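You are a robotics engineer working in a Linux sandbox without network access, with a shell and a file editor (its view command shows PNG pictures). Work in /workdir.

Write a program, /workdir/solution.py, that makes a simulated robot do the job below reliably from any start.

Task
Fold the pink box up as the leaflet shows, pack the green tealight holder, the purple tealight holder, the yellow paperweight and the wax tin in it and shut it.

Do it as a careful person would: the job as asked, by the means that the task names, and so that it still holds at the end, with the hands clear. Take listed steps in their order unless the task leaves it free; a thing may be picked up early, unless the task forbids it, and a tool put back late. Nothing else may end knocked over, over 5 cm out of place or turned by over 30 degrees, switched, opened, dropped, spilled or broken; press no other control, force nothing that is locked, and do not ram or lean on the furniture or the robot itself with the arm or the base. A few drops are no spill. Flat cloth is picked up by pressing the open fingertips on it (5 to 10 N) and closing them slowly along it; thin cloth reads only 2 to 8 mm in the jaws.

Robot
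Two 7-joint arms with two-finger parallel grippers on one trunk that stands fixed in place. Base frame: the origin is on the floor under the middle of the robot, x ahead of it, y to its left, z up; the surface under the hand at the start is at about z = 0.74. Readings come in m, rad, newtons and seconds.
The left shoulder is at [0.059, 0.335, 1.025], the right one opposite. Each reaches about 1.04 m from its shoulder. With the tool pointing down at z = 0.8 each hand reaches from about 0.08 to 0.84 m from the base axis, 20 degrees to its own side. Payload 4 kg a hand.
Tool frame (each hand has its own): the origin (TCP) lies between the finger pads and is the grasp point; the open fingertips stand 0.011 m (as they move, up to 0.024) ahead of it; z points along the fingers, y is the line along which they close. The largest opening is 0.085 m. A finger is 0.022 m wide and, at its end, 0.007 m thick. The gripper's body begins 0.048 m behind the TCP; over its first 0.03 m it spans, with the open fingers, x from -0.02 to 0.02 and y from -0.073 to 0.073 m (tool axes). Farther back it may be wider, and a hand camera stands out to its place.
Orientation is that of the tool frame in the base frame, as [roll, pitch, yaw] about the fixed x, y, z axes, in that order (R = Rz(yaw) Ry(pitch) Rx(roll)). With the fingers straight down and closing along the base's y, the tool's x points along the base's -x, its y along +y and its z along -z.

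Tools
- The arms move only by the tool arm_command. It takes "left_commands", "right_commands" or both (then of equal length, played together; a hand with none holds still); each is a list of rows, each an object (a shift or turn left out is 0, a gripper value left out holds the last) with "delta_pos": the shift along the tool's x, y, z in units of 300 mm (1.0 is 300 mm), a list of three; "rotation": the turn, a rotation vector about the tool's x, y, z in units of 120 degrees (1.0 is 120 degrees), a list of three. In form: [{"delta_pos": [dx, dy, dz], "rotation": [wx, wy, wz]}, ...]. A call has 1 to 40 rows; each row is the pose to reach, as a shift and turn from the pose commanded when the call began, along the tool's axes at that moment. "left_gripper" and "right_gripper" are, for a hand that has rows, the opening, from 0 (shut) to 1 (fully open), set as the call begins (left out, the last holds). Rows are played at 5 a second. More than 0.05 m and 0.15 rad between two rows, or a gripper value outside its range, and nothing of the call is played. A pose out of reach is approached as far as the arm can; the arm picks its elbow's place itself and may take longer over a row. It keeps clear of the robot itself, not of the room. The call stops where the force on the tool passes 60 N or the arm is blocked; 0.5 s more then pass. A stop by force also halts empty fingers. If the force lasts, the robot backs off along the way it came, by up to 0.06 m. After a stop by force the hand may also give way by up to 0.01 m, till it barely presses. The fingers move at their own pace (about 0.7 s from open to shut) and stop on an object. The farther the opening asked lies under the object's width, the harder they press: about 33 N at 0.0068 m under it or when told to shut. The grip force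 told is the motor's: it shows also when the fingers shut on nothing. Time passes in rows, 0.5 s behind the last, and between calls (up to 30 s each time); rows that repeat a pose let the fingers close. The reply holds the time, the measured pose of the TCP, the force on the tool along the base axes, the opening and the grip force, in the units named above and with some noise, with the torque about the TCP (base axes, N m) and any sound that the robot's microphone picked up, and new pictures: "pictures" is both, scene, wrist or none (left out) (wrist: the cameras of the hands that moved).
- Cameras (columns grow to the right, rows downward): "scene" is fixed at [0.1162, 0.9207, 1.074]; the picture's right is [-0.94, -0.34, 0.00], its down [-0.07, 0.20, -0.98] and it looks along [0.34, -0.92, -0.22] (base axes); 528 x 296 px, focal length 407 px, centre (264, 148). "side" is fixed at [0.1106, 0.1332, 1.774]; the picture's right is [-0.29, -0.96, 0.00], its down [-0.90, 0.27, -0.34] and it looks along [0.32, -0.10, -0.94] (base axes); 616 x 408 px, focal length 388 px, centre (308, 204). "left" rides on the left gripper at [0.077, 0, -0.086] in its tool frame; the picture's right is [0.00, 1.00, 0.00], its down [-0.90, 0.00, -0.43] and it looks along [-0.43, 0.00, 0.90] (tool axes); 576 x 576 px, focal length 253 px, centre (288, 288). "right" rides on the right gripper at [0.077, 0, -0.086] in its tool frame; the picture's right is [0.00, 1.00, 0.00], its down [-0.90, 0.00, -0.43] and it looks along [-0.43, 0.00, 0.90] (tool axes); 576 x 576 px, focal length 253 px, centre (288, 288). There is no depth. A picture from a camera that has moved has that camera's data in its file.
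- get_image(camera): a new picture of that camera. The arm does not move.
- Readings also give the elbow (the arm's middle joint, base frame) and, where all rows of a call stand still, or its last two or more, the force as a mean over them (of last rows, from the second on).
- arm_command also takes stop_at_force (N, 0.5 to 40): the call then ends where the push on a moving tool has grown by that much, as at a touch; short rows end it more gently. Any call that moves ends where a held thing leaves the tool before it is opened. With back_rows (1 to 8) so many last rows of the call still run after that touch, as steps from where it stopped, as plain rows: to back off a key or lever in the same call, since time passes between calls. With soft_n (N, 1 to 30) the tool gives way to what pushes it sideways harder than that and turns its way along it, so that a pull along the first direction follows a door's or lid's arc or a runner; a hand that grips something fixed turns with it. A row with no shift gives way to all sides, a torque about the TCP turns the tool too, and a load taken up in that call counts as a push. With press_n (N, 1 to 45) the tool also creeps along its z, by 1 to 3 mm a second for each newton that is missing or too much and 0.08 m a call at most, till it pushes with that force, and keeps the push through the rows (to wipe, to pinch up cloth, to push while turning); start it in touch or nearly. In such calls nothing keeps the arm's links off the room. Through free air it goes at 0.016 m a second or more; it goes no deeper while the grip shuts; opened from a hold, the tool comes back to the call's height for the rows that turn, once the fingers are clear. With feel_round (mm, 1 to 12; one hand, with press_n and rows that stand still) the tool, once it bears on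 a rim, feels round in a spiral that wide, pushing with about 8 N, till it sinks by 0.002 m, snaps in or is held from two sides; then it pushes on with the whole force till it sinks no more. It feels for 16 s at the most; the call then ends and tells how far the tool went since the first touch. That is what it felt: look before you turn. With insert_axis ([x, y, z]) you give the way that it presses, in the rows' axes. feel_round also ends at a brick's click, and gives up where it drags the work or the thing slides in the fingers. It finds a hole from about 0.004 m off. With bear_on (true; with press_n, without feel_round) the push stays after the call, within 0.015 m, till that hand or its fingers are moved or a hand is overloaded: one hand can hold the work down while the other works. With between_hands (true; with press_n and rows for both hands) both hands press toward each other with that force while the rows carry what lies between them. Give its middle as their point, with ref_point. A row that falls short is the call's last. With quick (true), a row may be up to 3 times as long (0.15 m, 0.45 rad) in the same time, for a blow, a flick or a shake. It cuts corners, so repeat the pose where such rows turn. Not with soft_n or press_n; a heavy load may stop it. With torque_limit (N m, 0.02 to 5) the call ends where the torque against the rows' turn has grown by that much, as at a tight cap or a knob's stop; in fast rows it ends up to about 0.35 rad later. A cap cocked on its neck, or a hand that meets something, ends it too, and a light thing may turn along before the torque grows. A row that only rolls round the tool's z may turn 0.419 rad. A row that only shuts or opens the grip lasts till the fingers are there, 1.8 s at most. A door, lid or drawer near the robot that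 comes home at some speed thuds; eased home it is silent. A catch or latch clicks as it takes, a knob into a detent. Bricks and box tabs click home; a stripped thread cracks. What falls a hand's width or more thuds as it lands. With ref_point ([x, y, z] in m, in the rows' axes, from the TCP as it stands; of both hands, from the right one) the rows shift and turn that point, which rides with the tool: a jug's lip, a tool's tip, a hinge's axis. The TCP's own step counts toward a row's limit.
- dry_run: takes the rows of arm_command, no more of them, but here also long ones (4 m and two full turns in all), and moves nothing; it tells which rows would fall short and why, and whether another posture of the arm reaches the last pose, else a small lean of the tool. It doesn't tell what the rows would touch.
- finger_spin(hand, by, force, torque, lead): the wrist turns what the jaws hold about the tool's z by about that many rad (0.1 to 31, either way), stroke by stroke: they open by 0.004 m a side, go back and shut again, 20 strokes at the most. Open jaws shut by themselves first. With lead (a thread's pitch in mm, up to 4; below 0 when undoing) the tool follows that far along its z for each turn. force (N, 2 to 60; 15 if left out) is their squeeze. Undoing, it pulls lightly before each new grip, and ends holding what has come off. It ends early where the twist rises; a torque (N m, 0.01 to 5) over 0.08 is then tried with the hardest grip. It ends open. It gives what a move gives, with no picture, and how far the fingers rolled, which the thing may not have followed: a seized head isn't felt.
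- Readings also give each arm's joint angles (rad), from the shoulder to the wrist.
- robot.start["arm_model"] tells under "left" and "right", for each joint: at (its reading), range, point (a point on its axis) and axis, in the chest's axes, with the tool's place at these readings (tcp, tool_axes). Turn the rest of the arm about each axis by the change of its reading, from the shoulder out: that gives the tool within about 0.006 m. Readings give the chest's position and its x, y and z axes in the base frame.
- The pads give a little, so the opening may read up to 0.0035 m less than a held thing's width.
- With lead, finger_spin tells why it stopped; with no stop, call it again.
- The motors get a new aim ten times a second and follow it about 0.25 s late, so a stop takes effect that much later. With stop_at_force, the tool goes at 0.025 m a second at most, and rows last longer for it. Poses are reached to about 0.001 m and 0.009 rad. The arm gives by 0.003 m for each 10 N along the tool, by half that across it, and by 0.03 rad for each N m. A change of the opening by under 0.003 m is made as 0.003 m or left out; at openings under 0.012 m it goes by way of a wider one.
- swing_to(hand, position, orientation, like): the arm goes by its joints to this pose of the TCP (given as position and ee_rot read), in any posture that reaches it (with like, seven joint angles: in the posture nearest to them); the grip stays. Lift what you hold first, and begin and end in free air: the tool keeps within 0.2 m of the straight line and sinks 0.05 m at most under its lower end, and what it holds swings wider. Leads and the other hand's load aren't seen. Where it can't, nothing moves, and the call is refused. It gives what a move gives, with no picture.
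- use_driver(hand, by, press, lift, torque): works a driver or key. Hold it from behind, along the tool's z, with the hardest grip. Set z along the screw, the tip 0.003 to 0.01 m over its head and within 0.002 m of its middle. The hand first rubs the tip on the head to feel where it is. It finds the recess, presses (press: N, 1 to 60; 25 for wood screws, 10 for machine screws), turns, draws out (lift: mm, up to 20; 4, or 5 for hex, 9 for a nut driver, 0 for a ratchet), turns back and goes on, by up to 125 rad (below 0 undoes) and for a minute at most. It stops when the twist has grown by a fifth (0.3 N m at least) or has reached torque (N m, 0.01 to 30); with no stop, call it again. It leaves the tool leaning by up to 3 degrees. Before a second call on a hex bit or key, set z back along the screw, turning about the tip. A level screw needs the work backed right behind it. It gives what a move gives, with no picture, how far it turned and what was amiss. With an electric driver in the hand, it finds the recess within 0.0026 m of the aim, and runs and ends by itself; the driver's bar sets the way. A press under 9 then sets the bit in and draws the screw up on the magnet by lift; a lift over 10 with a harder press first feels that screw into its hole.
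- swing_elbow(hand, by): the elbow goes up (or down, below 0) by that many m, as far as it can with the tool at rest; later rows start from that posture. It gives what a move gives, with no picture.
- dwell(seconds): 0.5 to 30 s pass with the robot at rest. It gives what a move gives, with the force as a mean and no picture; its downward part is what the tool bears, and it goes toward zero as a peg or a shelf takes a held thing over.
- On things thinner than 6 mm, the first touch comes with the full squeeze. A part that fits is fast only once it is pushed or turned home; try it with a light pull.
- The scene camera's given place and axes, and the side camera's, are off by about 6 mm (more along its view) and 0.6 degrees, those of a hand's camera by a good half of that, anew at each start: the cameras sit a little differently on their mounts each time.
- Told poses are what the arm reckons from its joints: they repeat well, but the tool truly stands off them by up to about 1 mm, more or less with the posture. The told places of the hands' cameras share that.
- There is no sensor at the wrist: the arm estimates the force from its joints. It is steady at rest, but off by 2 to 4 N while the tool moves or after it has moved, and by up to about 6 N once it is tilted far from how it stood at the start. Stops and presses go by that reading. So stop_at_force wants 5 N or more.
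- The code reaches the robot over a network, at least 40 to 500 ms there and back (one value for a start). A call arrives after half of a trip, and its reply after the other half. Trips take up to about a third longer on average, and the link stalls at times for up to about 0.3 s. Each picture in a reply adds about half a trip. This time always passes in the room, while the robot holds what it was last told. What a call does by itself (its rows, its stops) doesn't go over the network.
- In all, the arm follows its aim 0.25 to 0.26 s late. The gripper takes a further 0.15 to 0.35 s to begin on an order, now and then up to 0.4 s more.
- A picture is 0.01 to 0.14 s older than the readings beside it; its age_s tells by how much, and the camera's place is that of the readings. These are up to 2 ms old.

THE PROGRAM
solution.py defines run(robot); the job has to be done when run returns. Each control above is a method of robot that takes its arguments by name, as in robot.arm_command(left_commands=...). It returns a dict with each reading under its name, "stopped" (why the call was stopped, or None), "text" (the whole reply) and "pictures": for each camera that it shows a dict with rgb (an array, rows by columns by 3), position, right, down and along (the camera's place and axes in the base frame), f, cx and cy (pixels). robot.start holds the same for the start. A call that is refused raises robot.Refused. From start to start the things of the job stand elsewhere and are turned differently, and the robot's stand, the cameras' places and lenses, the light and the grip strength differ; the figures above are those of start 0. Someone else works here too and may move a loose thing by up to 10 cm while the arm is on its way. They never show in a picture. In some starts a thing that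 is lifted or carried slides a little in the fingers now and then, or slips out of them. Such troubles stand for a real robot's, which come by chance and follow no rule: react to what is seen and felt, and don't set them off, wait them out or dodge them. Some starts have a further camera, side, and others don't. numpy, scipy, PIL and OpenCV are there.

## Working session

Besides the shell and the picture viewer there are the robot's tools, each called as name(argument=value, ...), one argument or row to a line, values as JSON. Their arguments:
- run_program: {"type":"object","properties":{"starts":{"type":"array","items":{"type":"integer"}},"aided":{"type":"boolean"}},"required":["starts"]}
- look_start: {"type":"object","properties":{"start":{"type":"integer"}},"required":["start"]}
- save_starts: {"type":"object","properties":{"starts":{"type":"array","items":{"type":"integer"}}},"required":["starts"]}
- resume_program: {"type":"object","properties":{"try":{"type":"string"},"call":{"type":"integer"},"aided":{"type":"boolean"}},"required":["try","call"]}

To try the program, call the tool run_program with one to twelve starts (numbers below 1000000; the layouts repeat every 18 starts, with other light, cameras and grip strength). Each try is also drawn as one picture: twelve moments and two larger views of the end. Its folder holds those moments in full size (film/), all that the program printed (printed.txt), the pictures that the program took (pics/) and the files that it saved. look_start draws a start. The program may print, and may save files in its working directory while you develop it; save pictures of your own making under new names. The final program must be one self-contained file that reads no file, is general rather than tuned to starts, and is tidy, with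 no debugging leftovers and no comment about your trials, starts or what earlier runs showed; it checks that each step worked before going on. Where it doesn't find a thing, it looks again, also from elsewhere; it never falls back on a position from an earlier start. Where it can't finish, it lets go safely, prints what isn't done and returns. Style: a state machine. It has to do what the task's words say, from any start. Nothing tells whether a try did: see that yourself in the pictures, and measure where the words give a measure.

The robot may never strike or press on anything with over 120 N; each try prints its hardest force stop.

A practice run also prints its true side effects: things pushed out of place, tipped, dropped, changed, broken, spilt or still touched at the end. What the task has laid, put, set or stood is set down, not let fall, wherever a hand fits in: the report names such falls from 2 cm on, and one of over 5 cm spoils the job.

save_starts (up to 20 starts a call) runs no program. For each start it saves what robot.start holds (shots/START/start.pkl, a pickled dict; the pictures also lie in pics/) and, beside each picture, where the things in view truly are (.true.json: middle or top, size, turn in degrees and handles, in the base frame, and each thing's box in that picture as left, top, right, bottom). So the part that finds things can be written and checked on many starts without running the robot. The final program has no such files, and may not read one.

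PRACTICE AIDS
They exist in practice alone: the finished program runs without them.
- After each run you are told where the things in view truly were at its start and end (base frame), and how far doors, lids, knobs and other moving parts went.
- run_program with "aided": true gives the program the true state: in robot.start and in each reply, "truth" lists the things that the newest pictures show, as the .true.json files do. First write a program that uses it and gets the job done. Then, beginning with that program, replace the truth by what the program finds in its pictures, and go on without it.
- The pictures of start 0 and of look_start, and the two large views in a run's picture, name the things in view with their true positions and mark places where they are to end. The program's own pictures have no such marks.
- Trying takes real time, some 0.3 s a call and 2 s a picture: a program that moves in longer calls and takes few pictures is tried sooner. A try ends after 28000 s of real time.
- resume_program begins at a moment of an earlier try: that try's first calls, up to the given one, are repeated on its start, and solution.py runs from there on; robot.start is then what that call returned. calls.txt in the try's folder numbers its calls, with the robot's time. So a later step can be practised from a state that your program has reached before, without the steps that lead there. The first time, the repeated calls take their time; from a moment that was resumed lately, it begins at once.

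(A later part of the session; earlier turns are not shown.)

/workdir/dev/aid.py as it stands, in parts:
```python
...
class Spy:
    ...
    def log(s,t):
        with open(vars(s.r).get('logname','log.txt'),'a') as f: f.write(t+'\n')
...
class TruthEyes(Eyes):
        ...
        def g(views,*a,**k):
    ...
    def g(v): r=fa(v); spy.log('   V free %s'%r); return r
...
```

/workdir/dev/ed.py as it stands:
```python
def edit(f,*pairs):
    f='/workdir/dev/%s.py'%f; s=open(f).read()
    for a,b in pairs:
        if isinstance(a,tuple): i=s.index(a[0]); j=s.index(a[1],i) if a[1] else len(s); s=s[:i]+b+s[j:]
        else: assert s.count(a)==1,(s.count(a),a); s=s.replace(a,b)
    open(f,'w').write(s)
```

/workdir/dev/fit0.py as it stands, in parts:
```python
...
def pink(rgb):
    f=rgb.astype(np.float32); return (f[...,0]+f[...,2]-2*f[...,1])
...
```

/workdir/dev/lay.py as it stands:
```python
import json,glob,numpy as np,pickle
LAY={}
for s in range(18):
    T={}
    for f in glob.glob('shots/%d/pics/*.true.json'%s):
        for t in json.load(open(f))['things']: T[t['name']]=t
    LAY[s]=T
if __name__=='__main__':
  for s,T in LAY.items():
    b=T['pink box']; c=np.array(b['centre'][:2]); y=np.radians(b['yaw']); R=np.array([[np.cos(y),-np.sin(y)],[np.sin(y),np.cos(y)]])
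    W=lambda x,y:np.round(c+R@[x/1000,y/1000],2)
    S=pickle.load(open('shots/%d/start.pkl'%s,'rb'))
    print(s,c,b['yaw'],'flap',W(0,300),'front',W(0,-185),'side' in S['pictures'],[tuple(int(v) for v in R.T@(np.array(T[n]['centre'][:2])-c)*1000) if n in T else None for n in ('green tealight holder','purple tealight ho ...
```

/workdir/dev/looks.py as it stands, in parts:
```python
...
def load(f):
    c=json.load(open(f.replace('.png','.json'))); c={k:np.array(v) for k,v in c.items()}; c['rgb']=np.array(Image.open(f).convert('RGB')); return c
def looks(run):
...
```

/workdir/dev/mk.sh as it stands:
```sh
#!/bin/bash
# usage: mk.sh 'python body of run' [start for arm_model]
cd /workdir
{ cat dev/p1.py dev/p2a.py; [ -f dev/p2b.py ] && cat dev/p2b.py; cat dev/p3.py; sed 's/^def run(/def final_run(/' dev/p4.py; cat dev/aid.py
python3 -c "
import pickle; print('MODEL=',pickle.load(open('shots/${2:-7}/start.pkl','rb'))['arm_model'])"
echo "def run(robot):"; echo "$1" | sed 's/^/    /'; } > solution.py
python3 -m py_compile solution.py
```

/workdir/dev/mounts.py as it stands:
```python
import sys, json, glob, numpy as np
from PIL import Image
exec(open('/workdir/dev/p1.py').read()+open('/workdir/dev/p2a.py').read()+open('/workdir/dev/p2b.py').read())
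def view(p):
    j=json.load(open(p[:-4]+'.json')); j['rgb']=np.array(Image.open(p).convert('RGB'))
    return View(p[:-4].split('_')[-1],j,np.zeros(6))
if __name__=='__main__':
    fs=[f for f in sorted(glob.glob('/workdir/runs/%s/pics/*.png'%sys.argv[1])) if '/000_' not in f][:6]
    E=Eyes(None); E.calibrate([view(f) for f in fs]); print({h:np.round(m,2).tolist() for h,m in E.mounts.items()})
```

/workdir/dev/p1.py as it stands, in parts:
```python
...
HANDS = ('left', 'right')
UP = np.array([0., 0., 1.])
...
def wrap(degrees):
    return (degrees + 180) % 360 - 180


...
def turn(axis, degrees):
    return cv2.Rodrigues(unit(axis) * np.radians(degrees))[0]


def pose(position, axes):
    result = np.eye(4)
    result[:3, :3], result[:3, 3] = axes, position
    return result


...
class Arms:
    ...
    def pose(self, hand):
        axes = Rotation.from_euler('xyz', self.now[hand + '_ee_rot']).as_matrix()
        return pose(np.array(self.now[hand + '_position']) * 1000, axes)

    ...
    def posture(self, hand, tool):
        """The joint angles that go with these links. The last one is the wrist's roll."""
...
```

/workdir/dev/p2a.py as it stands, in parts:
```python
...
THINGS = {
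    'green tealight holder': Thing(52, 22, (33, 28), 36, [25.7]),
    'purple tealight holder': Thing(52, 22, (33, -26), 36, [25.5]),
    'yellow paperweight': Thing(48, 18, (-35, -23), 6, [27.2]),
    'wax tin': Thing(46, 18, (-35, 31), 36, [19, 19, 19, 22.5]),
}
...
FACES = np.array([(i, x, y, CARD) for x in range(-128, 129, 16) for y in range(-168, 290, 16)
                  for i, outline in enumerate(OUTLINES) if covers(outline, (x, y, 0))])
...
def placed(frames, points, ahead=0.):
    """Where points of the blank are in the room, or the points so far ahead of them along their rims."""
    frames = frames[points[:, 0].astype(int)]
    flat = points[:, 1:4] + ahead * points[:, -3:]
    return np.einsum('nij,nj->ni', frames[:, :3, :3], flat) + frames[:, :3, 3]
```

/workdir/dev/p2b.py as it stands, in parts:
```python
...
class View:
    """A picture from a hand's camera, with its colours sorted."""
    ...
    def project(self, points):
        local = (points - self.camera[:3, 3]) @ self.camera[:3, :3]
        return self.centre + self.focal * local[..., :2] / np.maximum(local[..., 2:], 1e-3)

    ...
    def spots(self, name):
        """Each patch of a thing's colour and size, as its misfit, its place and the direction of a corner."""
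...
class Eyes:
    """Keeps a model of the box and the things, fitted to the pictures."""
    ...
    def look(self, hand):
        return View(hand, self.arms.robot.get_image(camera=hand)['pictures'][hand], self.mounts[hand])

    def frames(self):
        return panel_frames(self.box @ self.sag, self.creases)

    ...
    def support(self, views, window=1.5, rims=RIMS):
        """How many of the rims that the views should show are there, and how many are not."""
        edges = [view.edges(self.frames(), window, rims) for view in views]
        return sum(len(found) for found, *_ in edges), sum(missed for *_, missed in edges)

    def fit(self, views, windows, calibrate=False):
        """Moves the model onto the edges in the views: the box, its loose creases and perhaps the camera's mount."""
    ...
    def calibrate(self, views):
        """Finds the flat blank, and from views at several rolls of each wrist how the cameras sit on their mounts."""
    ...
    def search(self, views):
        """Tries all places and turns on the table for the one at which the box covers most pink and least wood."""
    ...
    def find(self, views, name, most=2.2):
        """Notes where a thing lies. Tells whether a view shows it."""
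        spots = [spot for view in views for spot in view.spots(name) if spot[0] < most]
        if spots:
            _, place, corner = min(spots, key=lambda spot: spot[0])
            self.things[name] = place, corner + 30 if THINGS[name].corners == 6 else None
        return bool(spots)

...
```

```bash
cd /workdir && grep -n "pic \|V find yel\|V find" runs/068_start105/log.txt | cut -c1-70 | sed -n 1,70p | tr '\n' ';'; ls runs/068_start105/pics | grep png | tr '\n' ' '
```

```text
11:#6 pic left  [0.578, 0.003, 0.741] -51.0 0;12:#7 pic right  [0.578, 0.003, 0.741] -51.0 0;19:#11 pic left  [0.578, 0.003, 0.741] -51.0 0;20:#12 pic right  [0.578, 0.003, 0.741] -51.0 0;27:#16 pic left  [0.578, 0.003, 0.741] -51.0 0;28:#17 pic right  [0.578, 0.003, 0.741] -51.0 0;30:   V find gre [-2.5  0.6];31:   V find pur [ 0.1 -2.3];32:   V find yel [ 0.2 -1.8];33:   V find wax [-4.1 -0.3];42:#22 pic left  [0.578, 0.003, 0.741] -51.0 0;43:   V find gre [-0.3  0.5];46:#24 pic left  [0.578, 0.003, 0.741] -51.0 0;47:   V find gre [-0.6  0.3];58:#30 pic right  [0.578, 0.003, 0.741] -51.0 0;59:   V find pur [-1.3 -1.8];62:#32 pic right  [0.578, 0.003, 0.741] -51.0 0;63:   V find pur [-1.2 -1.5];72:#37 pic right  [0.578, 0.003, 0.741] -51.0 0;73:   V find yel NOT FOUND;84:#43 pic left  [0.578, 0.003, 0.741] -51.0 0;85:#44 pic right  [0.578, 0.003, 0.741] -51.0 0;86:   V find yel [-3.7  0.1];95:#49 pic right  [0.578, 0.003, 0.741] -51.0 0;96:   V find yel NOT FOUND;107:#55 pic left  [0.578, 0.003, 0.741] -51.0 0;108:#56 pic right  [0.578, 0.003, 0.741] -51.0 0;109:   V find yel [-3.4  0.1];118:#61 pic right  [0.578, 0.003, 0.741] -51.0 0;119:   V find yel NOT FOUND;130:#67 pic left  [0.578, 0.003, 0.741] -51.0 0;131:#68 pic right  [0.578, 0.003, 0.741] -51.0 0;132:   V find yel [-9.6  0.5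];143:#74 pic right  [0.578, 0.003, 0.741] -51.0 0;144:   V find yel [-0.3 -0.4];157:#81 pic left  [0.578, 0.003, 0.741] -51.0 0;158:   V find wax [-1.2  1.3];161:#83 pic left  [0.578, 0.003, 0.741] -51.0 0;162:   V find wax [-0.2 -0. ];171:#88 pic left  [0.578, 0.003, 0.741] -51.0 0;172:   V find wax [-1.4 -0.3];175:#90 pic left  [0.578, 0.003, 0.741] -51.0 0;176:   V find wax [-2.4 -1. ];000_left.png 000_right.png 000_scene.png 000_side.png 010_left.png 011_right.png 017_left.png 018_right.png 024_left.png 025_right.png 032_left.png 034_left.png 042_right.png 045_right.png 051_right.png 060_left.png 061_right.png 067_right.png 075_left.png 076_right.png 082_right.png 089_left.png 090_right.png 097_right.png 105_left.png 107_left.png 113_left.png 115_left.png 
```

```bash
cd /workdir && cat > dev/w2.py <<'E'
import sys; sys.path.insert(0,'/workdir/dev')
from mounts import *
name=[n for n in THINGS if n.startswith(sys.argv[1])][0]
ims=[]
for p in sys.argv[2:]:
    v=view(p); rgb=np.array(Image.open(p).convert('RGB'))
    m=np.zeros_like(rgb); 
    for k,c in enumerate(v.colours[name][:3]): m[...,k]=c*255
    m[v.bare>0]|=np.uint8([0,60,60])
    ims.append(np.vstack([rgb,m]))
    yellow=None
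    print(p,[(round(float(a),2),np.round(x[:2])) for a,x,c in v.spots(name)])
im=Image.fromarray(np.hstack(ims)); s=min(1,1500/im.width,1000/im.height); im.resize((int(im.width*s),int(im.height*s)),Image.LANCZOS).save('/workdir/dev/a.png')
E
P=runs/068_start105/pics; python3 dev/w2.py yel $P/051_right.png $P/082_right.png $P/097_right.png
```

```text
runs/068_start105/pics/051_right.png [(5.89, array([ 745., -248.]))]
runs/068_start105/pics/082_right.png []
runs/068_start105/pics/097_right.png [(0.69, array([ 744., -255.]))]
```

View /workdir/dev/a.png

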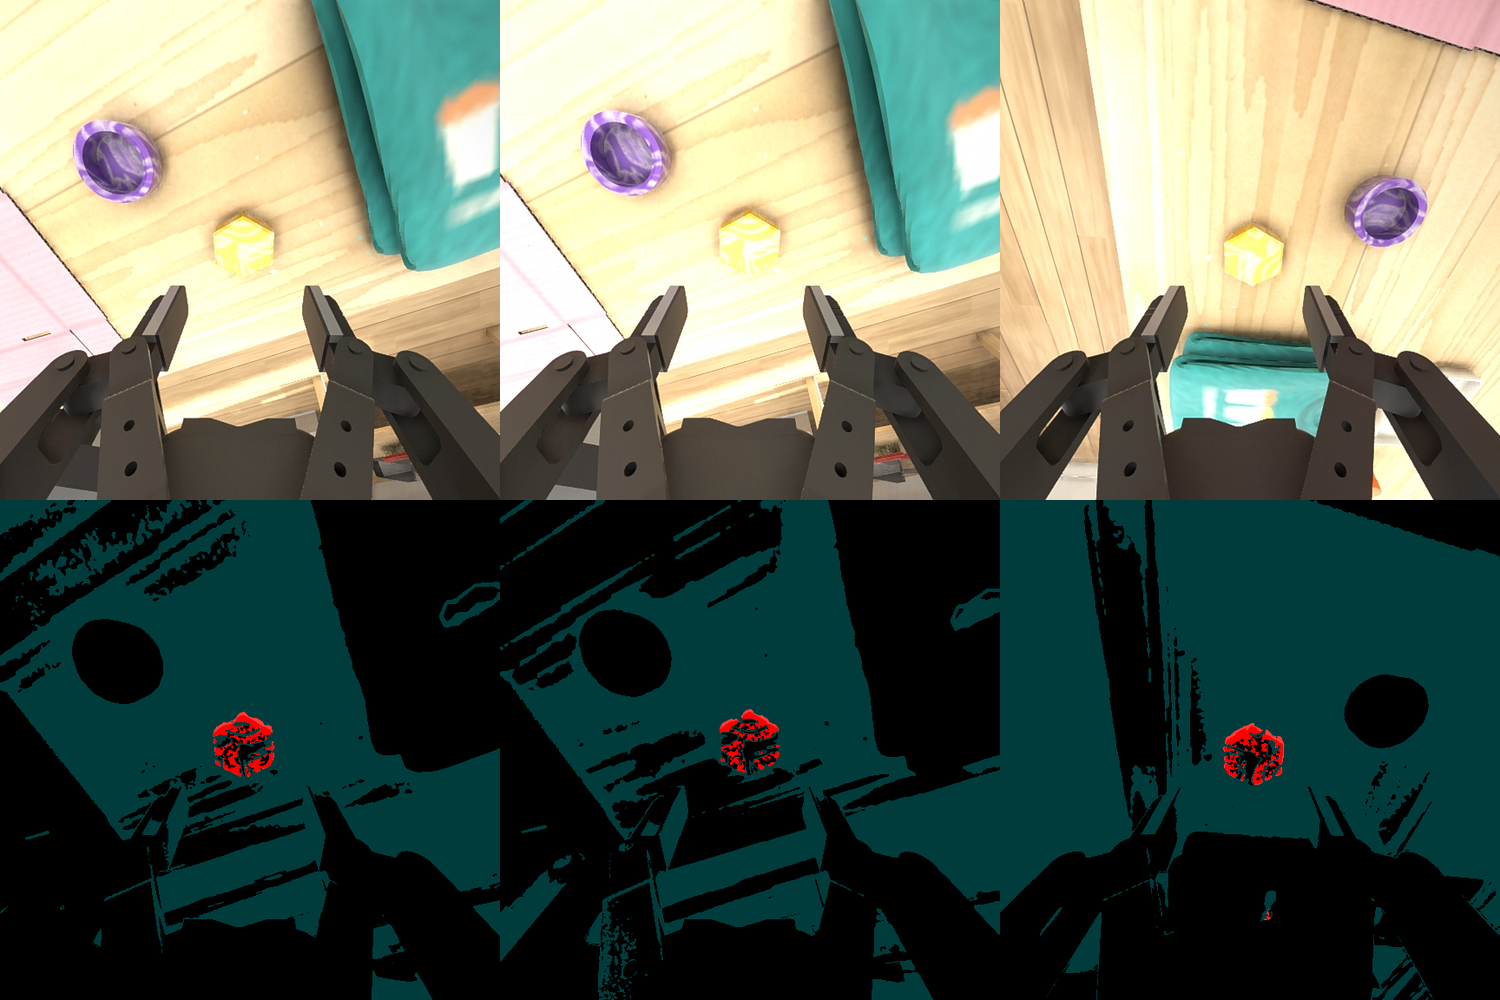

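```bash
cd /workdir && cat dev/v6.py; cat dev/looks.py; ls runs/*/looks.jsonl | wc -l; nproc
```

```text
"""thing finder over all recorded looks: misses, errors, false finds"""
import sys; sys.path.insert(0,'dev')
exec(''.join(open('dev/%s.py'%p).read() for p in ('p1','p2a','p2b')))
from looks import *
import glob,collections
def one(d):
    log=open(d+'/log.txt').read(); m=re.search(r"V calibrate.*?(\{.*\})",log)
    if not m: return []
    M=eval(m.group(1)); out=[]; L=[l for l in looks(d[5:]) if d[5:]+'/' in l['file']]
    for l in L:
        v=View(l['cam'],load(l['file']),np.array(M[l['cam']]))
        for n in THINGS:
            if n not in l['truth']: continue
            c=np.array(l['truth'][n]['centre'])*1000; s=sorted(v.spots(n),key=lambda s:s[0])
            if s and s[0][0]<3.5: out.append((n,s[0][0],np.linalg.norm(s[0][1][:2]-c[:2]),l['file'][5+9:]))
    n=re.search(r'#(\d+) pic right[^\n]*\n   V free (\d+)',log)
    if n:
        ls=[l for l in L if l['n'] in (int(n.group(1))-1,int(n.group(1)))]; E=Eyes(None); E.box=np.array(ls[0]['box'])
        print(d,'free',n.group(2),E.free_ahead([View(l['cam'],load(l['file']),np.array(M[l['cam']])) for l in ls]))
    return out
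if __name__=='__main__':
    from multiprocessing import Pool
    R=sum(Pool(2).map(one,[d for a in sys.argv[1:] for d in sorted(glob.glob('runs/%s*'%a))]),[])
    for n in THINGS:
        for lo,hi in ((0,1.2),(1.2,2.2),(2.2,3.5)):
            r=[x for x in R if x[0]==n and lo<=x[1]<hi]
            if r: print(n[:3],lo,len(r),'med %.1f'%np.median([x[2] for x in r]),[(round(x[1],1),round(x[2]),x[3]) for x in r if x[2]>6][:3],sum(x[2]>6 for x in r))
import json,glob,numpy as np
from PIL import Image
def load(f):
    c=json.load(open(f.replace('.png','.json'))); c={k:np.array(v) for k,v in c.items()}; c['rgb']=np.array(Image.open(f).convert('RGB')); return c
def looks(run):
    out=[]
    for d in sorted(glob.glob('/workdir/runs/%s*'%run)):
        try: L=[json.loads(l) for l in open(d+'/looks.jsonl')]
        except FileNotFoundError: continue
        F=sorted(f for f in glob.glob(d+'/pics/*.png') if '/000_' not in f)
        assert len(F)==len(L),(d,len(F),len(L))
        for l,f in zip(L,F): l['file']=f; out.append(l)
    return out
60
2
```

```bash
cd /workdir && cat > dev/v8.py <<'E'
"""finder on near looks (thing well in view, < 260 mm from the camera), with gains"""
import sys; sys.path.insert(0,'dev')
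exec(''.join(open('dev/%s.py'%p).read() for p in ('p1','p2a','p2b')))
from looks import *
import glob,pickle,os
def collect():
    out=[]
    for d in sorted(glob.glob('runs/*')):
        if not os.path.exists(d+'/looks.jsonl') or int(d[5:8])<45: continue
        m=re.search(r"V calibrate.*?(\{.*\})",open(d+'/log.txt').read())
        if not m: continue
        M=eval(m.group(1))
        for l in looks(d[5:]):
            if d[5:]+'/' not in l['file']: continue
            j=json.load(open(l['file'][:-4]+'.json'))
            tool=np.array(l['tools'][l['cam']])
            for n in THINGS:
                if n in l['truth']:
                    c=np.array(l['truth'][n]['centre'])*1000; loc=(c-tool[:3,3])@tool[:3,:3]
                    if np.hypot(*loc[:2])<25 and 30<loc[2]<150 and l['gaps'][l['cam']]>40: out.append((l['file'],l['cam'],M[l['cam']],n,c))
    return out
def one(a):
    (f,cam,M,n,c),gain=a; p=load(f); p['rgb']=np.uint8(np.clip(p['rgb']*np.array(gain),0,255))
    s=sorted(View(cam,p,np.array(M)).spots(n),key=lambda s:s[0])
    return (n,s[0][0],np.linalg.norm(s[0][1][:2]-c[:2]),f[14:]) if s else (n,99,0,f[14:])
if __name__=='__main__':
    from multiprocessing import Pool
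    C=collect(); print(len(C))
    for gain in eval(sys.argv[1]):
        R=Pool(2).map(one,[(c,gain) for c in C if c[3][0] in (sys.argv[2] if len(sys.argv)>2 else 'gpyw')])
        print(gain,end=' ')
        for n in THINGS:
            r=[x for x in R if x[0]==n]
            if r: bad=[x for x in r if x[1]>2.2 or x[2]>5]; print('| %s %d/%d err %.1f'%(n[:3],len(bad),len(r),np.median([x[2] for x in r])),[(round(float(x[1]),1),round(x[2]),x[3].replace('/pics','')) for x in bad[:2]] if gain==1 or '-v' in sys.argv else '',end=' ')
        print()
E
time python3 dev/v8.py "[1,.6,.8,1.1,1.2,1.3,(1.07,1,.93),(.93,1,1.07)]"
```

```text
246
1 | gre 0/63 err 1.4 [] | pur 5/59 err 1.8 [(0.6, 6, '049_start10/387_right.png'), (99.0, 0, '049_start5/459_right.png')] | yel 3/61 err 1.5 [(6.2, 5, '068_start105/051_right.png'), (99.0, 0, '068_start105/067_right.png')] | wax 0/63 err 1.7 [] 
0.6 | gre 0/63 err 1.5  | pur 3/59 err 1.7  | yel 3/61 err 1.5  | wax 1/63 err 1.9  
0.8 | gre 0/63 err 1.4  | pur 4/59 err 1.8  | yel 3/61 err 1.5  | wax 0/63 err 1.9  
1.1 | gre 2/63 err 1.4  | pur 5/59 err 1.8  | yel 12/61 err 1.2  | wax 0/63 err 1.7  
1.2 | gre 3/63 err 1.4  | pur 5/59 err 1.8  | yel 18/61 err 1.2  | wax 1/63 err 1.7  
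1.3 | gre 8/63 err 1.9  | pur 5/59 err 1.8  | yel 37/61 err 0.0  | wax 3/63 err 1.5  
(1.07, 1, 0.93) | gre 12/63 err 1.5  | pur 7/59 err 1.6  | yel 0/61 err 1.5  | wax 3/63 err 1.8  
(0.93, 1, 1.07) | gre 1/63 err 1.8  | pur 6/59 err 1.9  | yel 13/61 err 1.3  | wax 0/63 err 1.4  
real	1m21.784s
user	2m13.499s
sys	0m20.965s
```

save_starts(
  starts=[200,201,202,203,204,205,206,207,208,209,210,211,212,213,214,215,216,217,218,219],
)

```text
shots/200: start.pkl, pics/000_scene.true.json, pics/000_right.true.json, pics/000_left.true.json, pics/000_side.true.json
shots/201: start.pkl, pics/000_scene.true.json, pics/000_right.true.json, pics/000_left.true.json, pics/000_side.true.json
shots/202: start.pkl, pics/000_scene.true.json, pics/000_right.true.json, pics/000_left.true.json, pics/000_side.true.json
shots/203: start.pkl, pics/000_scene.true.json, pics/000_right.true.json, pics/000_left.true.json, pics/000_side.true.json
shots/204: start.pkl, pics/000_scene.true.json, pics/000_right.true.json, pics/000_left.true.json, pics/000_side.true.json
shots/205: start.pkl, pics/000_scene.true.json, pics/000_right.true.json, pics/000_left.true.json, pics/000_side.true.json
shots/206: start.pkl, pics/000_scene.true.json, pics/000_right.true.json, pics/000_left.true.json, pics/000_side.true.json
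shots/207: start.pkl, pics/000_scene.true.json, pics/000_right.true.json, pics/000_left.true.json, pics/000_side.true.json
shots/208: start.pkl, pics/000_scene.true.json, pics/000_right.true.json, pics/000_left.true.json, pics/000_side.true.json
shots/209: start.pkl, pics/000_scene.true.json, pics/000_right.true.json, pics/000_left.true.json, pics/000_side.true.json
shots/210: start.pkl, pics/000_scene.true.json, pics/000_right.true.json, pics/000_left.true.json, pics/000_side.true.json
shots/211: start.pkl, pics/000_scene.true.json, pics/000_right.true.json, pics/000_left.true.json, pics/000_side.true.json
shots/212: start.pkl, pics/000_scene.true.json, pics/000_right.true.json, pics/000_left.true.json, pics/000_side.true.json
shots/213: start.pkl, pics/000_scene.true.json, pics/000_right.true.json, pics/000_left.true.json, pics/000_side.true.json
shots/214: start.pkl, pics/000_scene.true.json, pics/000_right.true.json, pics/000_left.true.json, pics/000_side.true.json
shots/215: start.pkl, pics/000_scene.true.json, pics/000_right.true.json, pics/000_left.true.json, pics/000_side.true.json
shots/216: start.pkl, pics/000_scene.true.json, pics/000_right.true.json, pics/000_left.true.json, pics/000_side.true.json
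shots/217: start.pkl, pics/000_scene.true.json, pics/000_right.true.json, pics/000_left.true.json, pics/000_side.true.json
shots/218: start.pkl, pics/000_scene.true.json, pics/000_right.true.json, pics/000_left.true.json, pics/000_side.true.json
shots/219: start.pkl, pics/000_scene.true.json, pics/000_right.true.json, pics/000_left.true.json, pics/000_side.true.json
```

save_starts(
  starts=[220,221,222,223,224,225,226,227,228,229,230,231,232,233,234,235,236,237,238,239],
)

```text
shots/220: start.pkl, pics/000_scene.true.json, pics/000_right.true.json, pics/000_left.true.json, pics/000_side.true.json
shots/221: start.pkl, pics/000_scene.true.json, pics/000_right.true.json, pics/000_left.true.json, pics/000_side.true.json
shots/222: start.pkl, pics/000_scene.true.json, pics/000_right.true.json, pics/000_left.true.json, pics/000_side.true.json
shots/223: start.pkl, pics/000_scene.true.json, pics/000_right.true.json, pics/000_left.true.json, pics/000_side.true.json
shots/224: start.pkl, pics/000_scene.true.json, pics/000_right.true.json, pics/000_left.true.json, pics/000_side.true.json
shots/225: start.pkl, pics/000_scene.true.json, pics/000_right.true.json, pics/000_left.true.json, pics/000_side.true.json
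shots/226: start.pkl, pics/000_scene.true.json, pics/000_right.true.json, pics/000_left.true.json, pics/000_side.true.json
shots/227: start.pkl, pics/000_scene.true.json, pics/000_right.true.json, pics/000_left.true.json, pics/000_side.true.json
shots/228: start.pkl, pics/000_scene.true.json, pics/000_right.true.json, pics/000_left.true.json, pics/000_side.true.json
shots/229: start.pkl, pics/000_scene.true.json, pics/000_right.true.json, pics/000_left.true.json, pics/000_side.true.json
shots/230: start.pkl, pics/000_scene.true.json, pics/000_right.true.json, pics/000_left.true.json, pics/000_side.true.json
shots/231: start.pkl, pics/000_scene.true.json, pics/000_right.true.json, pics/000_left.true.json, pics/000_side.true.json
shots/232: start.pkl, pics/000_scene.true.json, pics/000_right.true.json, pics/000_left.true.json, pics/000_side.true.json
shots/233: start.pkl, pics/000_scene.true.json, pics/000_right.true.json, pics/000_left.true.json, pics/000_side.true.json
shots/234: start.pkl, pics/000_scene.true.json, pics/000_right.true.json, pics/000_left.true.json, pics/000_side.true.json
shots/235: start.pkl, pics/000_scene.true.json, pics/000_right.true.json, pics/000_left.true.json, pics/000_side.true.json
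shots/236: start.pkl, pics/000_scene.true.json, pics/000_right.true.json, pics/000_left.true.json, pics/000_side.true.json
shots/237: start.pkl, pics/000_scene.true.json, pics/000_right.true.json, pics/000_left.true.json, pics/000_side.true.json
shots/238: start.pkl, pics/000_scene.true.json, pics/000_right.true.json, pics/000_left.true.json, pics/000_side.true.json
shots/239: start.pkl, pics/000_scene.true.json, pics/000_right.true.json, pics/000_left.true.json, pics/000_side.true.json
```

save_starts(
  starts=[240,241,242,243,244,245,246,247,248,249,250,251,252,253,254,255,256,257,258,259],
)

```text
shots/240: start.pkl, pics/000_scene.true.json, pics/000_right.true.json, pics/000_left.true.json, pics/000_side.true.json
shots/241: start.pkl, pics/000_scene.true.json, pics/000_right.true.json, pics/000_left.true.json, pics/000_side.true.json
shots/242: start.pkl, pics/000_scene.true.json, pics/000_right.true.json, pics/000_left.true.json, pics/000_side.true.json
shots/243: start.pkl, pics/000_scene.true.json, pics/000_right.true.json, pics/000_left.true.json, pics/000_side.true.json
shots/244: start.pkl, pics/000_scene.true.json, pics/000_right.true.json, pics/000_left.true.json, pics/000_side.true.json
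shots/245: start.pkl, pics/000_scene.true.json, pics/000_right.true.json, pics/000_left.true.json, pics/000_side.true.json
shots/246: start.pkl, pics/000_scene.true.json, pics/000_right.true.json, pics/000_left.true.json, pics/000_side.true.json
shots/247: start.pkl, pics/000_scene.true.json, pics/000_right.true.json, pics/000_left.true.json, pics/000_side.true.json
shots/248: start.pkl, pics/000_scene.true.json, pics/000_right.true.json, pics/000_left.true.json, pics/000_side.true.json
shots/249: start.pkl, pics/000_scene.true.json, pics/000_right.true.json, pics/000_left.true.json, pics/000_side.true.json
shots/250: start.pkl, pics/000_scene.true.json, pics/000_right.true.json, pics/000_left.true.json, pics/000_side.true.json
shots/251: start.pkl, pics/000_scene.true.json, pics/000_right.true.json, pics/000_left.true.json, pics/000_side.true.json
shots/252: start.pkl, pics/000_scene.true.json, pics/000_right.true.json, pics/000_left.true.json, pics/000_side.true.json
shots/253: start.pkl, pics/000_scene.true.json, pics/000_right.true.json, pics/000_left.true.json, pics/000_side.true.json
shots/254: start.pkl, pics/000_scene.true.json, pics/000_right.true.json, pics/000_left.true.json, pics/000_side.true.json
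shots/255: start.pkl, pics/000_scene.true.json, pics/000_right.true.json, pics/000_left.true.json, pics/000_side.true.json
shots/256: start.pkl, pics/000_scene.true.json, pics/000_right.true.json, pics/000_left.true.json, pics/000_side.true.json
shots/257: start.pkl, pics/000_scene.true.json, pics/000_right.true.json, pics/000_left.true.json, pics/000_side.true.json
shots/258: start.pkl, pics/000_scene.true.json, pics/000_right.true.json, pics/000_left.true.json, pics/000_side.true.json
shots/259: start.pkl, pics/000_scene.true.json, pics/000_right.true.json, pics/000_left.true.json, pics/000_side.true.json
```

```bash
cd /workdir && ls shots | wc -l; cat dev/v1.py | head -50; python3 -c "
import json;t=json.load(open('shots/200/pics/000_left.true.json'));print(type(t), str(t)[:600])"
```

```text
78
import sys,time; sys.path.insert(0,'dev')
from looks import *
from lay import LAY
exec(''.join(open('dev/%s.py'%f).read() for f in ('p1','p2a','p2b')))
np.set_printoptions(precision=1,suppress=True,linewidth=200)
def overlay(view,rgb,E,w=2,sc=1):
    im=cv2.resize(rgb,None,fx=sc,fy=sc,interpolation=cv2.INTER_CUBIC); F=E.frames()
    rims,px,n,m=view.edges(F,w)
    for p in view.project(placed(F,RIMS)): 
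        if abs(p).max()<2000: cv2.circle(im,tuple(np.int32((p+.5)*sc)),0,(0,0,255),-1)
    for p in px: cv2.circle(im,tuple(np.int32((p+.5)*sc)),1,(0,200,0),-1)
    return im
if __name__=='__main__':
  for s in range(18):
    t=time.time(); E=Eyes(None); C={h:load('shots/%d/pics/000_%s.png'%(s,h)) for h in HANDS}; V=[View(h,C[h],np.zeros(6)) for h in HANDS]
    b=LAY[s]['pink box']; err=lambda:np.r_[E.box[:2,3]-np.array(b['centre'][:2])*1000,wrap(bearing(E.box[:,0])-b['yaw'])]
    E.search(V); e0=err(); t1=time.time()-t; E.fit(V,(16,10,6,3,2),True); out=''
    for n in THINGS:
        sp=sorted([(x[0],x[1][:2]-np.array(LAY[s][n]['centre'][:2])*1000,(x[2]-LAY[s][n]['yaw']+30)%60-30) for v in V for x in v.spots(n) if x[0]<5],key=lambda x:x[0])
        out+=' %s:'%n[0]+''.join('(%.1f %.0f,%.0f%s)'%(x[0],*x[1],' a%.0f'%x[2] if n[0]=='y' else '') for x in sp[:3])
    print(s,e0,err(),[int(x) for x in E.support(V)],'%.1f %.1fs'%(t1,time.time()-t),out)
<class 'dict'> {'time_s': 0.0, 'things': [{'name': 'pink box', 'centre': [0.41, -0.066, 0.741], 'size': [0.173, 0.143, 0.003], 'yaw': -101.0, 'tilt': 0, 'foot_top_z': [0.74, 0.743], 'box': [126, 130, 245, 247]}, {'name': 'green tealight holder', 'centre': [0.596, 0.108, 0.751], 'size': [0.052, 0.052, 0.022], 'yaw': -48.0, 'tilt': 0, 'foot_top_z': [0.74, 0.762], 'box': [279, 284, 307, 314]}, {'name': 'pink box inside', 'top': [0.412, -0.067, 0.743], 'size': [0.146, 0.106], 'yaw': -101.0}, {'name': 'purple tealight holder', 'centre': [0.511, -0.382, 0.751], 'size': [0.052, 0.052, 0.022], 'yaw': -146.0, 'tilt':
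```

```bash
cd /workdir && cat > dev/v9.py <<'E'
"""all saved starts: exposure, cast, box support, finder"""
import sys,glob,os; sys.path.insert(0,'dev')
from looks import *
exec(''.join(open('dev/%s.py'%f).read() for f in ('p1','p2a','p2b')))
def one(s):
    C={h:load('shots/%d/pics/000_%s.png'%(s,h)) for h in HANDS}; V={h:View(h,C[h],np.zeros(6)) for h in HANDS}
    out=[]
    for h in HANDS:
        T={t['name']:t for t in json.load(open('shots/%d/pics/000_%s.true.json'%(s,h)))['things']}; v=V[h]; rgb=C[h]['rgb'].astype(float)
        r={'s':s,'h':h}
        if 'pink box' in T:
            E=Eyes(None); b=T['pink box']; E.box=pose([b['centre'][0]*1000,b['centre'][1]*1000,740],turn(UP,b['yaw']))
            px=v.project(placed(E.frames(),FACES)); ok=(px>5).all(1)&(px[:,0]<570)&(px[:,1]<320); px=px[ok].round().astype(int)
            if len(px)>20:
                c=rgb[px[:,1],px[:,0]]; r['card']=np.median(c,0); r['cardok']=v.card[px[:,1],px[:,0]].mean(); r['pink']=np.median(v.pink[px[:,1],px[:,0]])
                E.fit([v],(8,4,2),True); r['sup']=tuple(map(int,E.support([v])))
        for n in THINGS:
            if n in T:
                l,t,rr,b=T[n]['box']
                if l>3 and t>3 and rr<572 and b<325:
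                    sp=sorted(v.spots(n),key=lambda x:x[0]); c=np.array(T[n]['centre'][:2])*1000
                    r[n[0]]=(round(float(sp[0][0]),1),round(np.linalg.norm(sp[0][1][:2]-c))) if sp else (99,0)
        out.append(r)
    return out
if __name__=='__main__':
    from multiprocessing import Pool
    R=sum(Pool(2).map(one,sorted(int(os.path.basename(d)) for d in glob.glob('shots/*'))),[])
    for k in 'gpyw':
        r=[x for x in R if k in x]; print(k,len(r),'med',np.median([x[k][0] for x in r]),[(x['s'],x['h'][0],x[k]) for x in r if x[k][0]>1.5 or x[k][1]>12])
    if '-v' in sys.argv:
      R=[r for r in R if 'card' in r]
      f=lambda r:'%d%s %s ok%.2f p%.3f %s'%(r['s'],r['h'][0],r['card'].astype(int),r['cardok'],r['pink'],r['sup'])
      for title,key in (('bright',lambda r:r['card'].sum()),('warm',lambda r:r['card'][0]/r['card'][2]),('pink',lambda r:r['pink']),('sup',lambda r:r['sup'][0]/(1+sum(r['sup'])))):
        S=sorted(R,key=key); print(title); print('  lo','; '.join(map(f,S[:4]))); print('  hi','; '.join(map(f,S[-4:])))
E
time python3 dev/v9.py -v
```

```text
multiprocessing.pool.RemoteTraceback: 
"""
Traceback (most recent call last):
  File "/workdir/dev/v9.py", line 19, in one
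    l,t,rr,b=T[n]['box']
             ~~~~^^^^^^^
KeyError: 'box'
"""

The above exception was the direct cause of the following exception:

Traceback (most recent call last):
  File "/workdir/dev/v9.py", line 27, in <module>
    R=sum(Pool(2).map(one,sorted(int(os.path.basename(d)) for d in glob.glob('shots/*'))),[])
          ~~~~~~~~~~~^^^^^^^^^^^^^^^^^^^^^^^^^^^^^^^^^^^^^^^^^^^^^^^^^^^^^^^^^^^^^^^^^^^^
KeyError: 'box'

real	0m6.356s
user	0m7.748s
sys	0m0.420s
```

```bash
cd /workdir && sed -i "s/            if n in T:$/            if 'box' in T.get(n,{}):/" dev/v9.py && time python3 dev/v9.py -v
```

```text
g 77 med 0.4 []
p 59 med 0.4 [(208, 'r', (1.7, 2))]
y 76 med 0.6 []
w 81 med 0.3 []
bright
  lo 207l [162 121 127] ok0.99 p0.098 (313, 2); 230r [168 122 121] ok1.00 p0.097 (321, 2); 224r [169 122 125] ok0.99 p0.108 (261, 1); 10l [175 128 131] ok0.99 p0.101 (304, 2)
  hi 7l [255 201 212] ok1.00 p0.087 (248, 2); 209l [255 210 213] ok0.95 p0.065 (255, 2); 15r [255 215 214] ok0.99 p0.052 (263, 0); 244l [255 216 225] ok0.94 p0.065 (298, 6)
warm
  lo 235r [185 150 167] ok0.99 p0.091 (300, 3); 244l [255 216 225] ok0.94 p0.065 (298, 6); 15r [255 215 214] ok0.99 p0.052 (263, 0); 6l [203 158 170] ok1.00 p0.096 (252, 1)
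  hi 17r [227 160 158] ok0.99 p0.109 (228, 1); 248r [229 159 158] ok0.99 p0.114 (334, 2); 245r [198 139 136] ok0.99 p0.104 (339, 6); 208r [235 155 150] ok0.99 p0.123 (234, 7)
pink
  lo 15r [255 215 214] ok0.99 p0.052 (263, 0); 209l [255 210 213] ok0.95 p0.065 (255, 2); 244l [255 216 225] ok0.94 p0.065 (298, 6); 226l [255 200 203] ok1.00 p0.081 (305, 2)
  hi 244r [205 143 147] ok0.96 p0.117 (250, 1); 202r [198 140 145] ok0.99 p0.117 (309, 1); 211r [208 143 146] ok0.99 p0.120 (224, 1); 208r [235 155 150] ok0.99 p0.123 (234, 7)
sup
  lo 208r [235 155 150] ok0.99 p0.123 (234, 7); 233l [205 144 143] ok0.98 p0.110 (191, 4); 244l [255 216 225] ok0.94 p0.065 (298, 6); 245r [198 139 136] ok0.99 p0.104 (339, 6)
  hi 10r [228 168 177] ok1.00 p0.105 (345, 0); 216r [212 151 152] ok0.96 p0.110 (347, 0); 9r [227 173 183] ok1.00 p0.100 (351, 0); 0r [196 147 154] ok0.99 p0.102 (361, 0)
real	0m28.245s
user	0m50.270s
sys	0m0.993s
```

```bash
cd /workdir && cat > /tmp/e2.py <<'E'
import sys; sys.path.insert(0,'/workdir/dev')
from ed import edit
edit('p2b',
("[(self.pink < -.075) & (warm < .085) & (warm > -.04)],","[(self.pink < -.075) & (warm > -.04) & ((warm < .085) | (green > red + 4))],"),
("& (red > green)],","& (red > green - 4)],"))
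E
python3 /tmp/e2.py; python3 dev/v8.py "[1,.7,1.1,1.2,1.3,(1.07,1,.93),(.93,1,1.07)]" gy -v | cut -c1-330; python3 dev/v8.py "[1]" p | cut -c1-300; python3 dev/v9.py
```

```text
246
1 | gre 0/63 err 1.5 [] | yel 0/61 err 1.5 [] 
0.7 | gre 0/63 err 1.6 [] | yel 0/61 err 1.5 [] 
1.1 | gre 2/63 err 1.6 [(7.0, 113, '068_start102/032_left.png'), (7.4, 10, '068_start102/034_left.png')] | yel 0/61 err 1.5 [] 
1.2 | gre 4/63 err 1.7 [(6.3, 9, '049_start11/353_left.png'), (8.3, 3, '068_start102/032_left.png')] | yel 2/61 err 1.4 [(99.0, 0, '068_start105/082_right.png'), (99.0, 0, '068_start105/097_right.png')] 
1.3 | gre 8/63 err 1.9 [(5.3, 8, '049_start11/348_left.png'), (9.3, 150, '049_start11/353_left.png')] | yel 5/61 err 1.5 [(99.0, 0, '055_start15/417_right.png'), (7.1, 5, '068_start105/051_right.png')] 
(1.07, 1, 0.93) | gre 0/63 err 1.4 [] | yel 0/61 err 1.5 [] 
(0.93, 1, 1.07) | gre 1/63 err 1.8 [(8.4, 161, '068_start102/032_left.png')] | yel 10/61 err 1.3 [(99.0, 0, '045_start12/387_right.png'), (99.0, 0, '046_start7/398_right.png')] 
246
1 | pur 5/59 err 1.8 [(0.6, 6, '049_start10/387_right.png'), (99.0, 0, '049_start5/459_right.png')] 
g 77 med 0.5 []
p 59 med 0.4 [(208, 'r', (1.7, 2))]
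y 76 med 0.6 []
w 81 med 0.3 []
```

```bash
cd /workdir && cat > dev/w2.py <<'E'
import sys; sys.path.insert(0,'/workdir/dev')
from mounts import *
ims=[]
for a in sys.argv[1:]:
    n,p,*g=a.split(':'); name=[x for x in THINGS if x.startswith(n)][0]
    j=json.load(open(p[:-4]+'.json')); rgb=j['rgb']=np.uint8(np.clip(np.array(Image.open(p).convert('RGB'))*np.array(eval(g[0]) if g else 1),0,255))
    v=View(p[:-4].split('_')[-1],j,np.zeros(6))
    m=np.zeros_like(rgb); 
    for k,c in enumerate(v.colours[name][:3]): m[...,k]=c*255
    m[v.bare>0]|=np.uint8([0,60,60])
    ims.append(np.vstack([rgb[130:430,130:450],m[130:430,130:450]]))
    print(p,[(round(float(a),2),np.round(x[:2])) for a,x,c in v.spots(name)])
im=Image.fromarray(np.hstack(ims)); s=min(1,1600/im.width,1000/im.height); im.resize((int(im.width*s),int(im.height*s)),Image.LANCZOS).save('/workdir/dev/a.png')
E
python3 dev/w2.py g:runs/068_start102/pics/032_left.png g:runs/068_start102/pics/032_left.png:1.1 p:runs/049_start5/pics/459_right.png "y:runs/045_start12/pics/387_right.png:(.93,1,1.07)" y:runs/068_start105/pics/082_right.png:1.2
```

```text
runs/068_start102/pics/032_left.png [(6.6, array([395.,  63.])), (8.13, array([394., 166.])), (0.4, array([384., 233.]))]
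runs/068_start102/pics/032_left.png [(7.17, array([443., 329.])), (8.49, array([547., 211.]))]
runs/049_start5/pics/459_right.png []
runs/045_start12/pics/387_right.png []
runs/068_start105/pics/082_right.png []
```

View /workdir/dev/a.png

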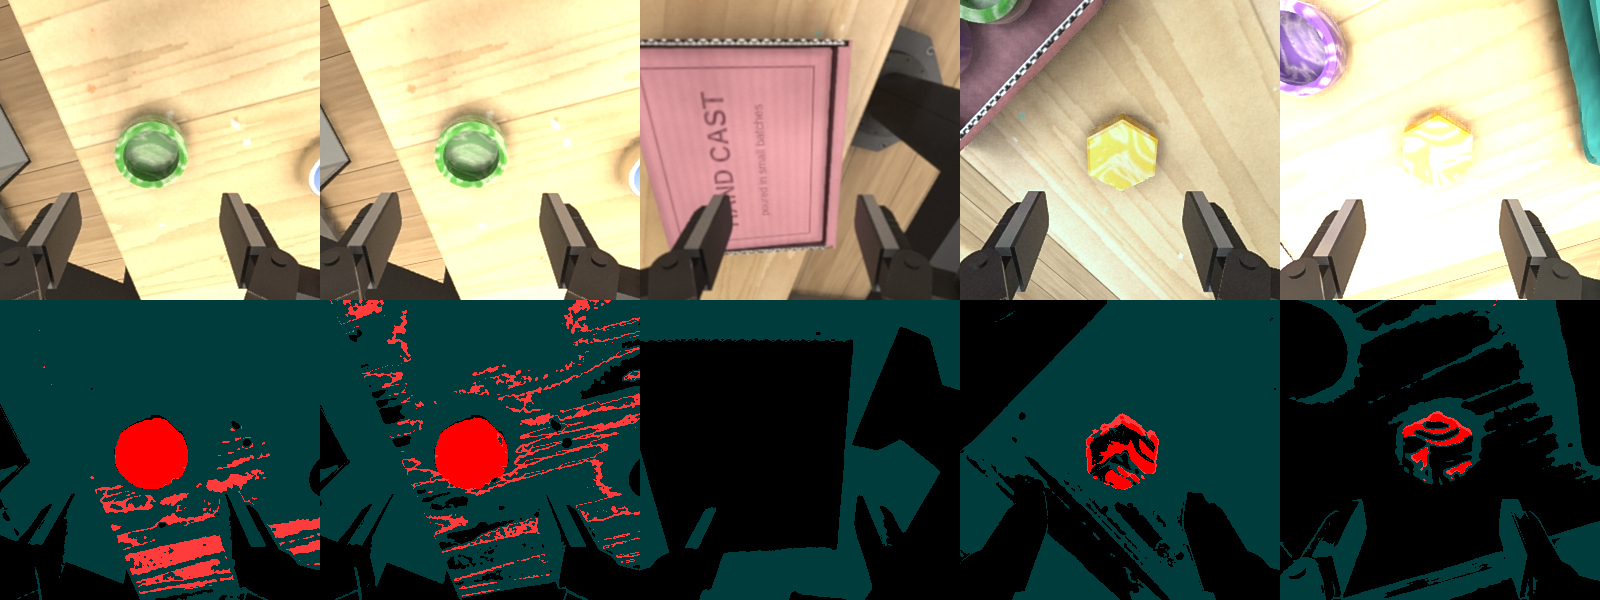

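```bash
cd /workdir && cat > /tmp/e2.py <<'E'
import sys; sys.path.insert(0,'/workdir/dev')
from ed import edit
edit('p2b',
("[(self.pink < -.075) & (warm > -.04) & ((warm < .085) | (green > red + 4))],","[(self.pink < -.075) & (warm > -.04) & greenish],"),
("& (red > green - 4)],","& ~greenish],"),
("        yellow = warm - 2 * self.pink\n","        yellow, greenish = warm - 2 * self.pink, green - red > .12 * (green - blue)\n"))
E
python3 /tmp/e2.py; python3 dev/v8.py "[1,.7,1.1,1.2,1.3,(1.07,1,.93),(.93,1,1.07),(1.04,1,.96),(.96,1,1.04)]" gy -v | cut -c1-330;  python3 dev/v9.py
```

```text
246
1 | gre 0/63 err 1.4 [] | yel 0/61 err 1.5 [] 
0.7 | gre 0/63 err 1.4 [] | yel 0/61 err 1.5 [] 
1.1 | gre 0/63 err 1.4 [] | yel 0/61 err 1.5 [] 
1.2 | gre 0/63 err 1.4 [] | yel 2/61 err 1.4 [(99.0, 0, '068_start105/082_right.png'), (99.0, 0, '068_start105/097_right.png')] 
1.3 | gre 0/63 err 1.4 [] | yel 5/61 err 1.5 [(99.0, 0, '055_start15/417_right.png'), (7.1, 5, '068_start105/051_right.png')] 
(1.07, 1, 0.93) | gre 0/63 err 1.4 [] | yel 0/61 err 1.5 [] 
(0.93, 1, 1.07) | gre 1/63 err 1.8 [(8.4, 161, '068_start102/032_left.png')] | yel 6/61 err 1.5 [(99.0, 0, '055_start15/402_right.png'), (8.1, 19, '055_start15/417_right.png')] 
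(1.04, 1, 0.96) | gre 0/63 err 1.4 [] | yel 0/61 err 1.5 [] 
(0.96, 1, 1.04) | gre 1/63 err 1.7 [(8.4, 166, '068_start102/032_left.png')] | yel 1/61 err 1.5 [(99.0, 0, '068_start105/082_right.png')] 
g 77 med 0.4 []
p 59 med 0.4 [(208, 'r', (1.7, 2))]
y 76 med 0.6 []
w 81 med 0.3 []
```

```bash
cd /workdir && cat > /tmp/e3.py <<'E'
import sys; sys.path.insert(0,'/workdir/dev')
from ed import edit
edit('p3',
("        self.packed = set()\n","        self.packed = set()\n        self.blind = {name: [] for name in THINGS}      # the sides from which a camera has failed to see a thing\n"),
("""                    - abs(arms.posture(hand, way[-2])[6] - arms.posture(hand, goal)[6]) / 50)
""","""                    - abs(arms.posture(hand, way[-2])[6] - arms.posture(hand, goal)[6]) / 50
                    - 10 * any(abs(wrap(azimuth - side)) < 50 for side in self.blind[name]))
"""),
("""            if not eyes.find([eyes.look(hand)], name, most):
""","""            if not eyes.find([eyes.look(hand)], name, most):
                self.blind[name].append(azimuth)
"""))
E
python3 /tmp/e3.py; python3 dev/v6.py 049 055 068 2>&1 | grep -v free | cut -c1-260; dev/mk.sh 'dev_run(robot,tries=4)'
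```

```text
gre 0 260 med 2.0 [(np.float64(0.7), 6, '049_start5/pics/389_right.png'), (np.float64(0.9), 7, '049_start8/pics/429_right.png'), (np.float64(1.0), 8, '049_start9/pics/031_right.png')] 11
gre 1.2 25 med 3.1 [(np.float64(1.3), 8, '049_start11/pics/324_right.png'), (np.float64(1.3), 6, '055_start1/pics/447_left.png'), (np.float64(1.6), 7, '055_start4/pics/142_left.png')] 3
gre 2.2 21 med 4.7 [(np.float64(2.5), 13, '049_start5/pics/152_left.png'), (np.float64(3.3), 16, '049_start9/pics/243_left.png'), (np.float64(3.2), 16, '055_start0/pics/039_left.png')] 7
pur 0 231 med 1.9 [(np.float64(0.7), 6, '049_start10/pics/438_left.png'), (np.float64(1.1), 6, '049_start11/pics/441_right.png'), (np.float64(0.6), 6, '049_start8/pics/429_right.png')] 7
pur 1.2 37 med 2.8 [(np.float64(1.5), 7, '049_start11/pics/433_left.png'), (np.float64(1.3), 9, '049_start5/pics/428_left.png'), (np.float64(1.3), 7, '049_start9/pics/432_right.png')] 9
pur 2.2 16 med 6.2 [(np.float64(2.7), 8, '049_start10/pics/072_right.png'), (np.float64(3.1), 8, '049_start9/pics/195_right.png'), (np.float64(2.3), 10, '055_start0/pics/426_right.png')] 8
yel 0 233 med 2.2 [(np.float64(0.7), 6, '055_start15/pics/011_right.png'), (np.float64(1.0), 15, '068_start109/pics/044_right.png')] 2
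yel 1.2 25 med 3.1 [(np.float64(1.2), 7, '049_start5/pics/093_left.png'), (np.float64(1.4), 6, '049_start9/pics/381_right.png'), (np.float64(2.0), 7, '049_start9/pics/432_right.png')] 5
yel 2.2 17 med 12.6 [(np.float64(2.4), 13, '049_start5/pics/220_left.png'), (np.float64(2.8), 8, '049_start5/pics/268_left.png'), (np.float64(3.2), 13, '049_start5/pics/357_left.png')] 13
wax 0 278 med 2.0 [(np.float64(0.4), 6, '049_start11/pics/324_right.png'), (np.float64(0.3), 7, '049_start11/pics/433_left.png'), (np.float64(0.4), 7, '049_start11/pics/441_right.png')] 9
wax 1.2 7 med 3.5 [] 0
wax 2.2 14 med 3.3 [(np.float64(3.1), 7, '049_start9/pics/018_right.png')] 1
```

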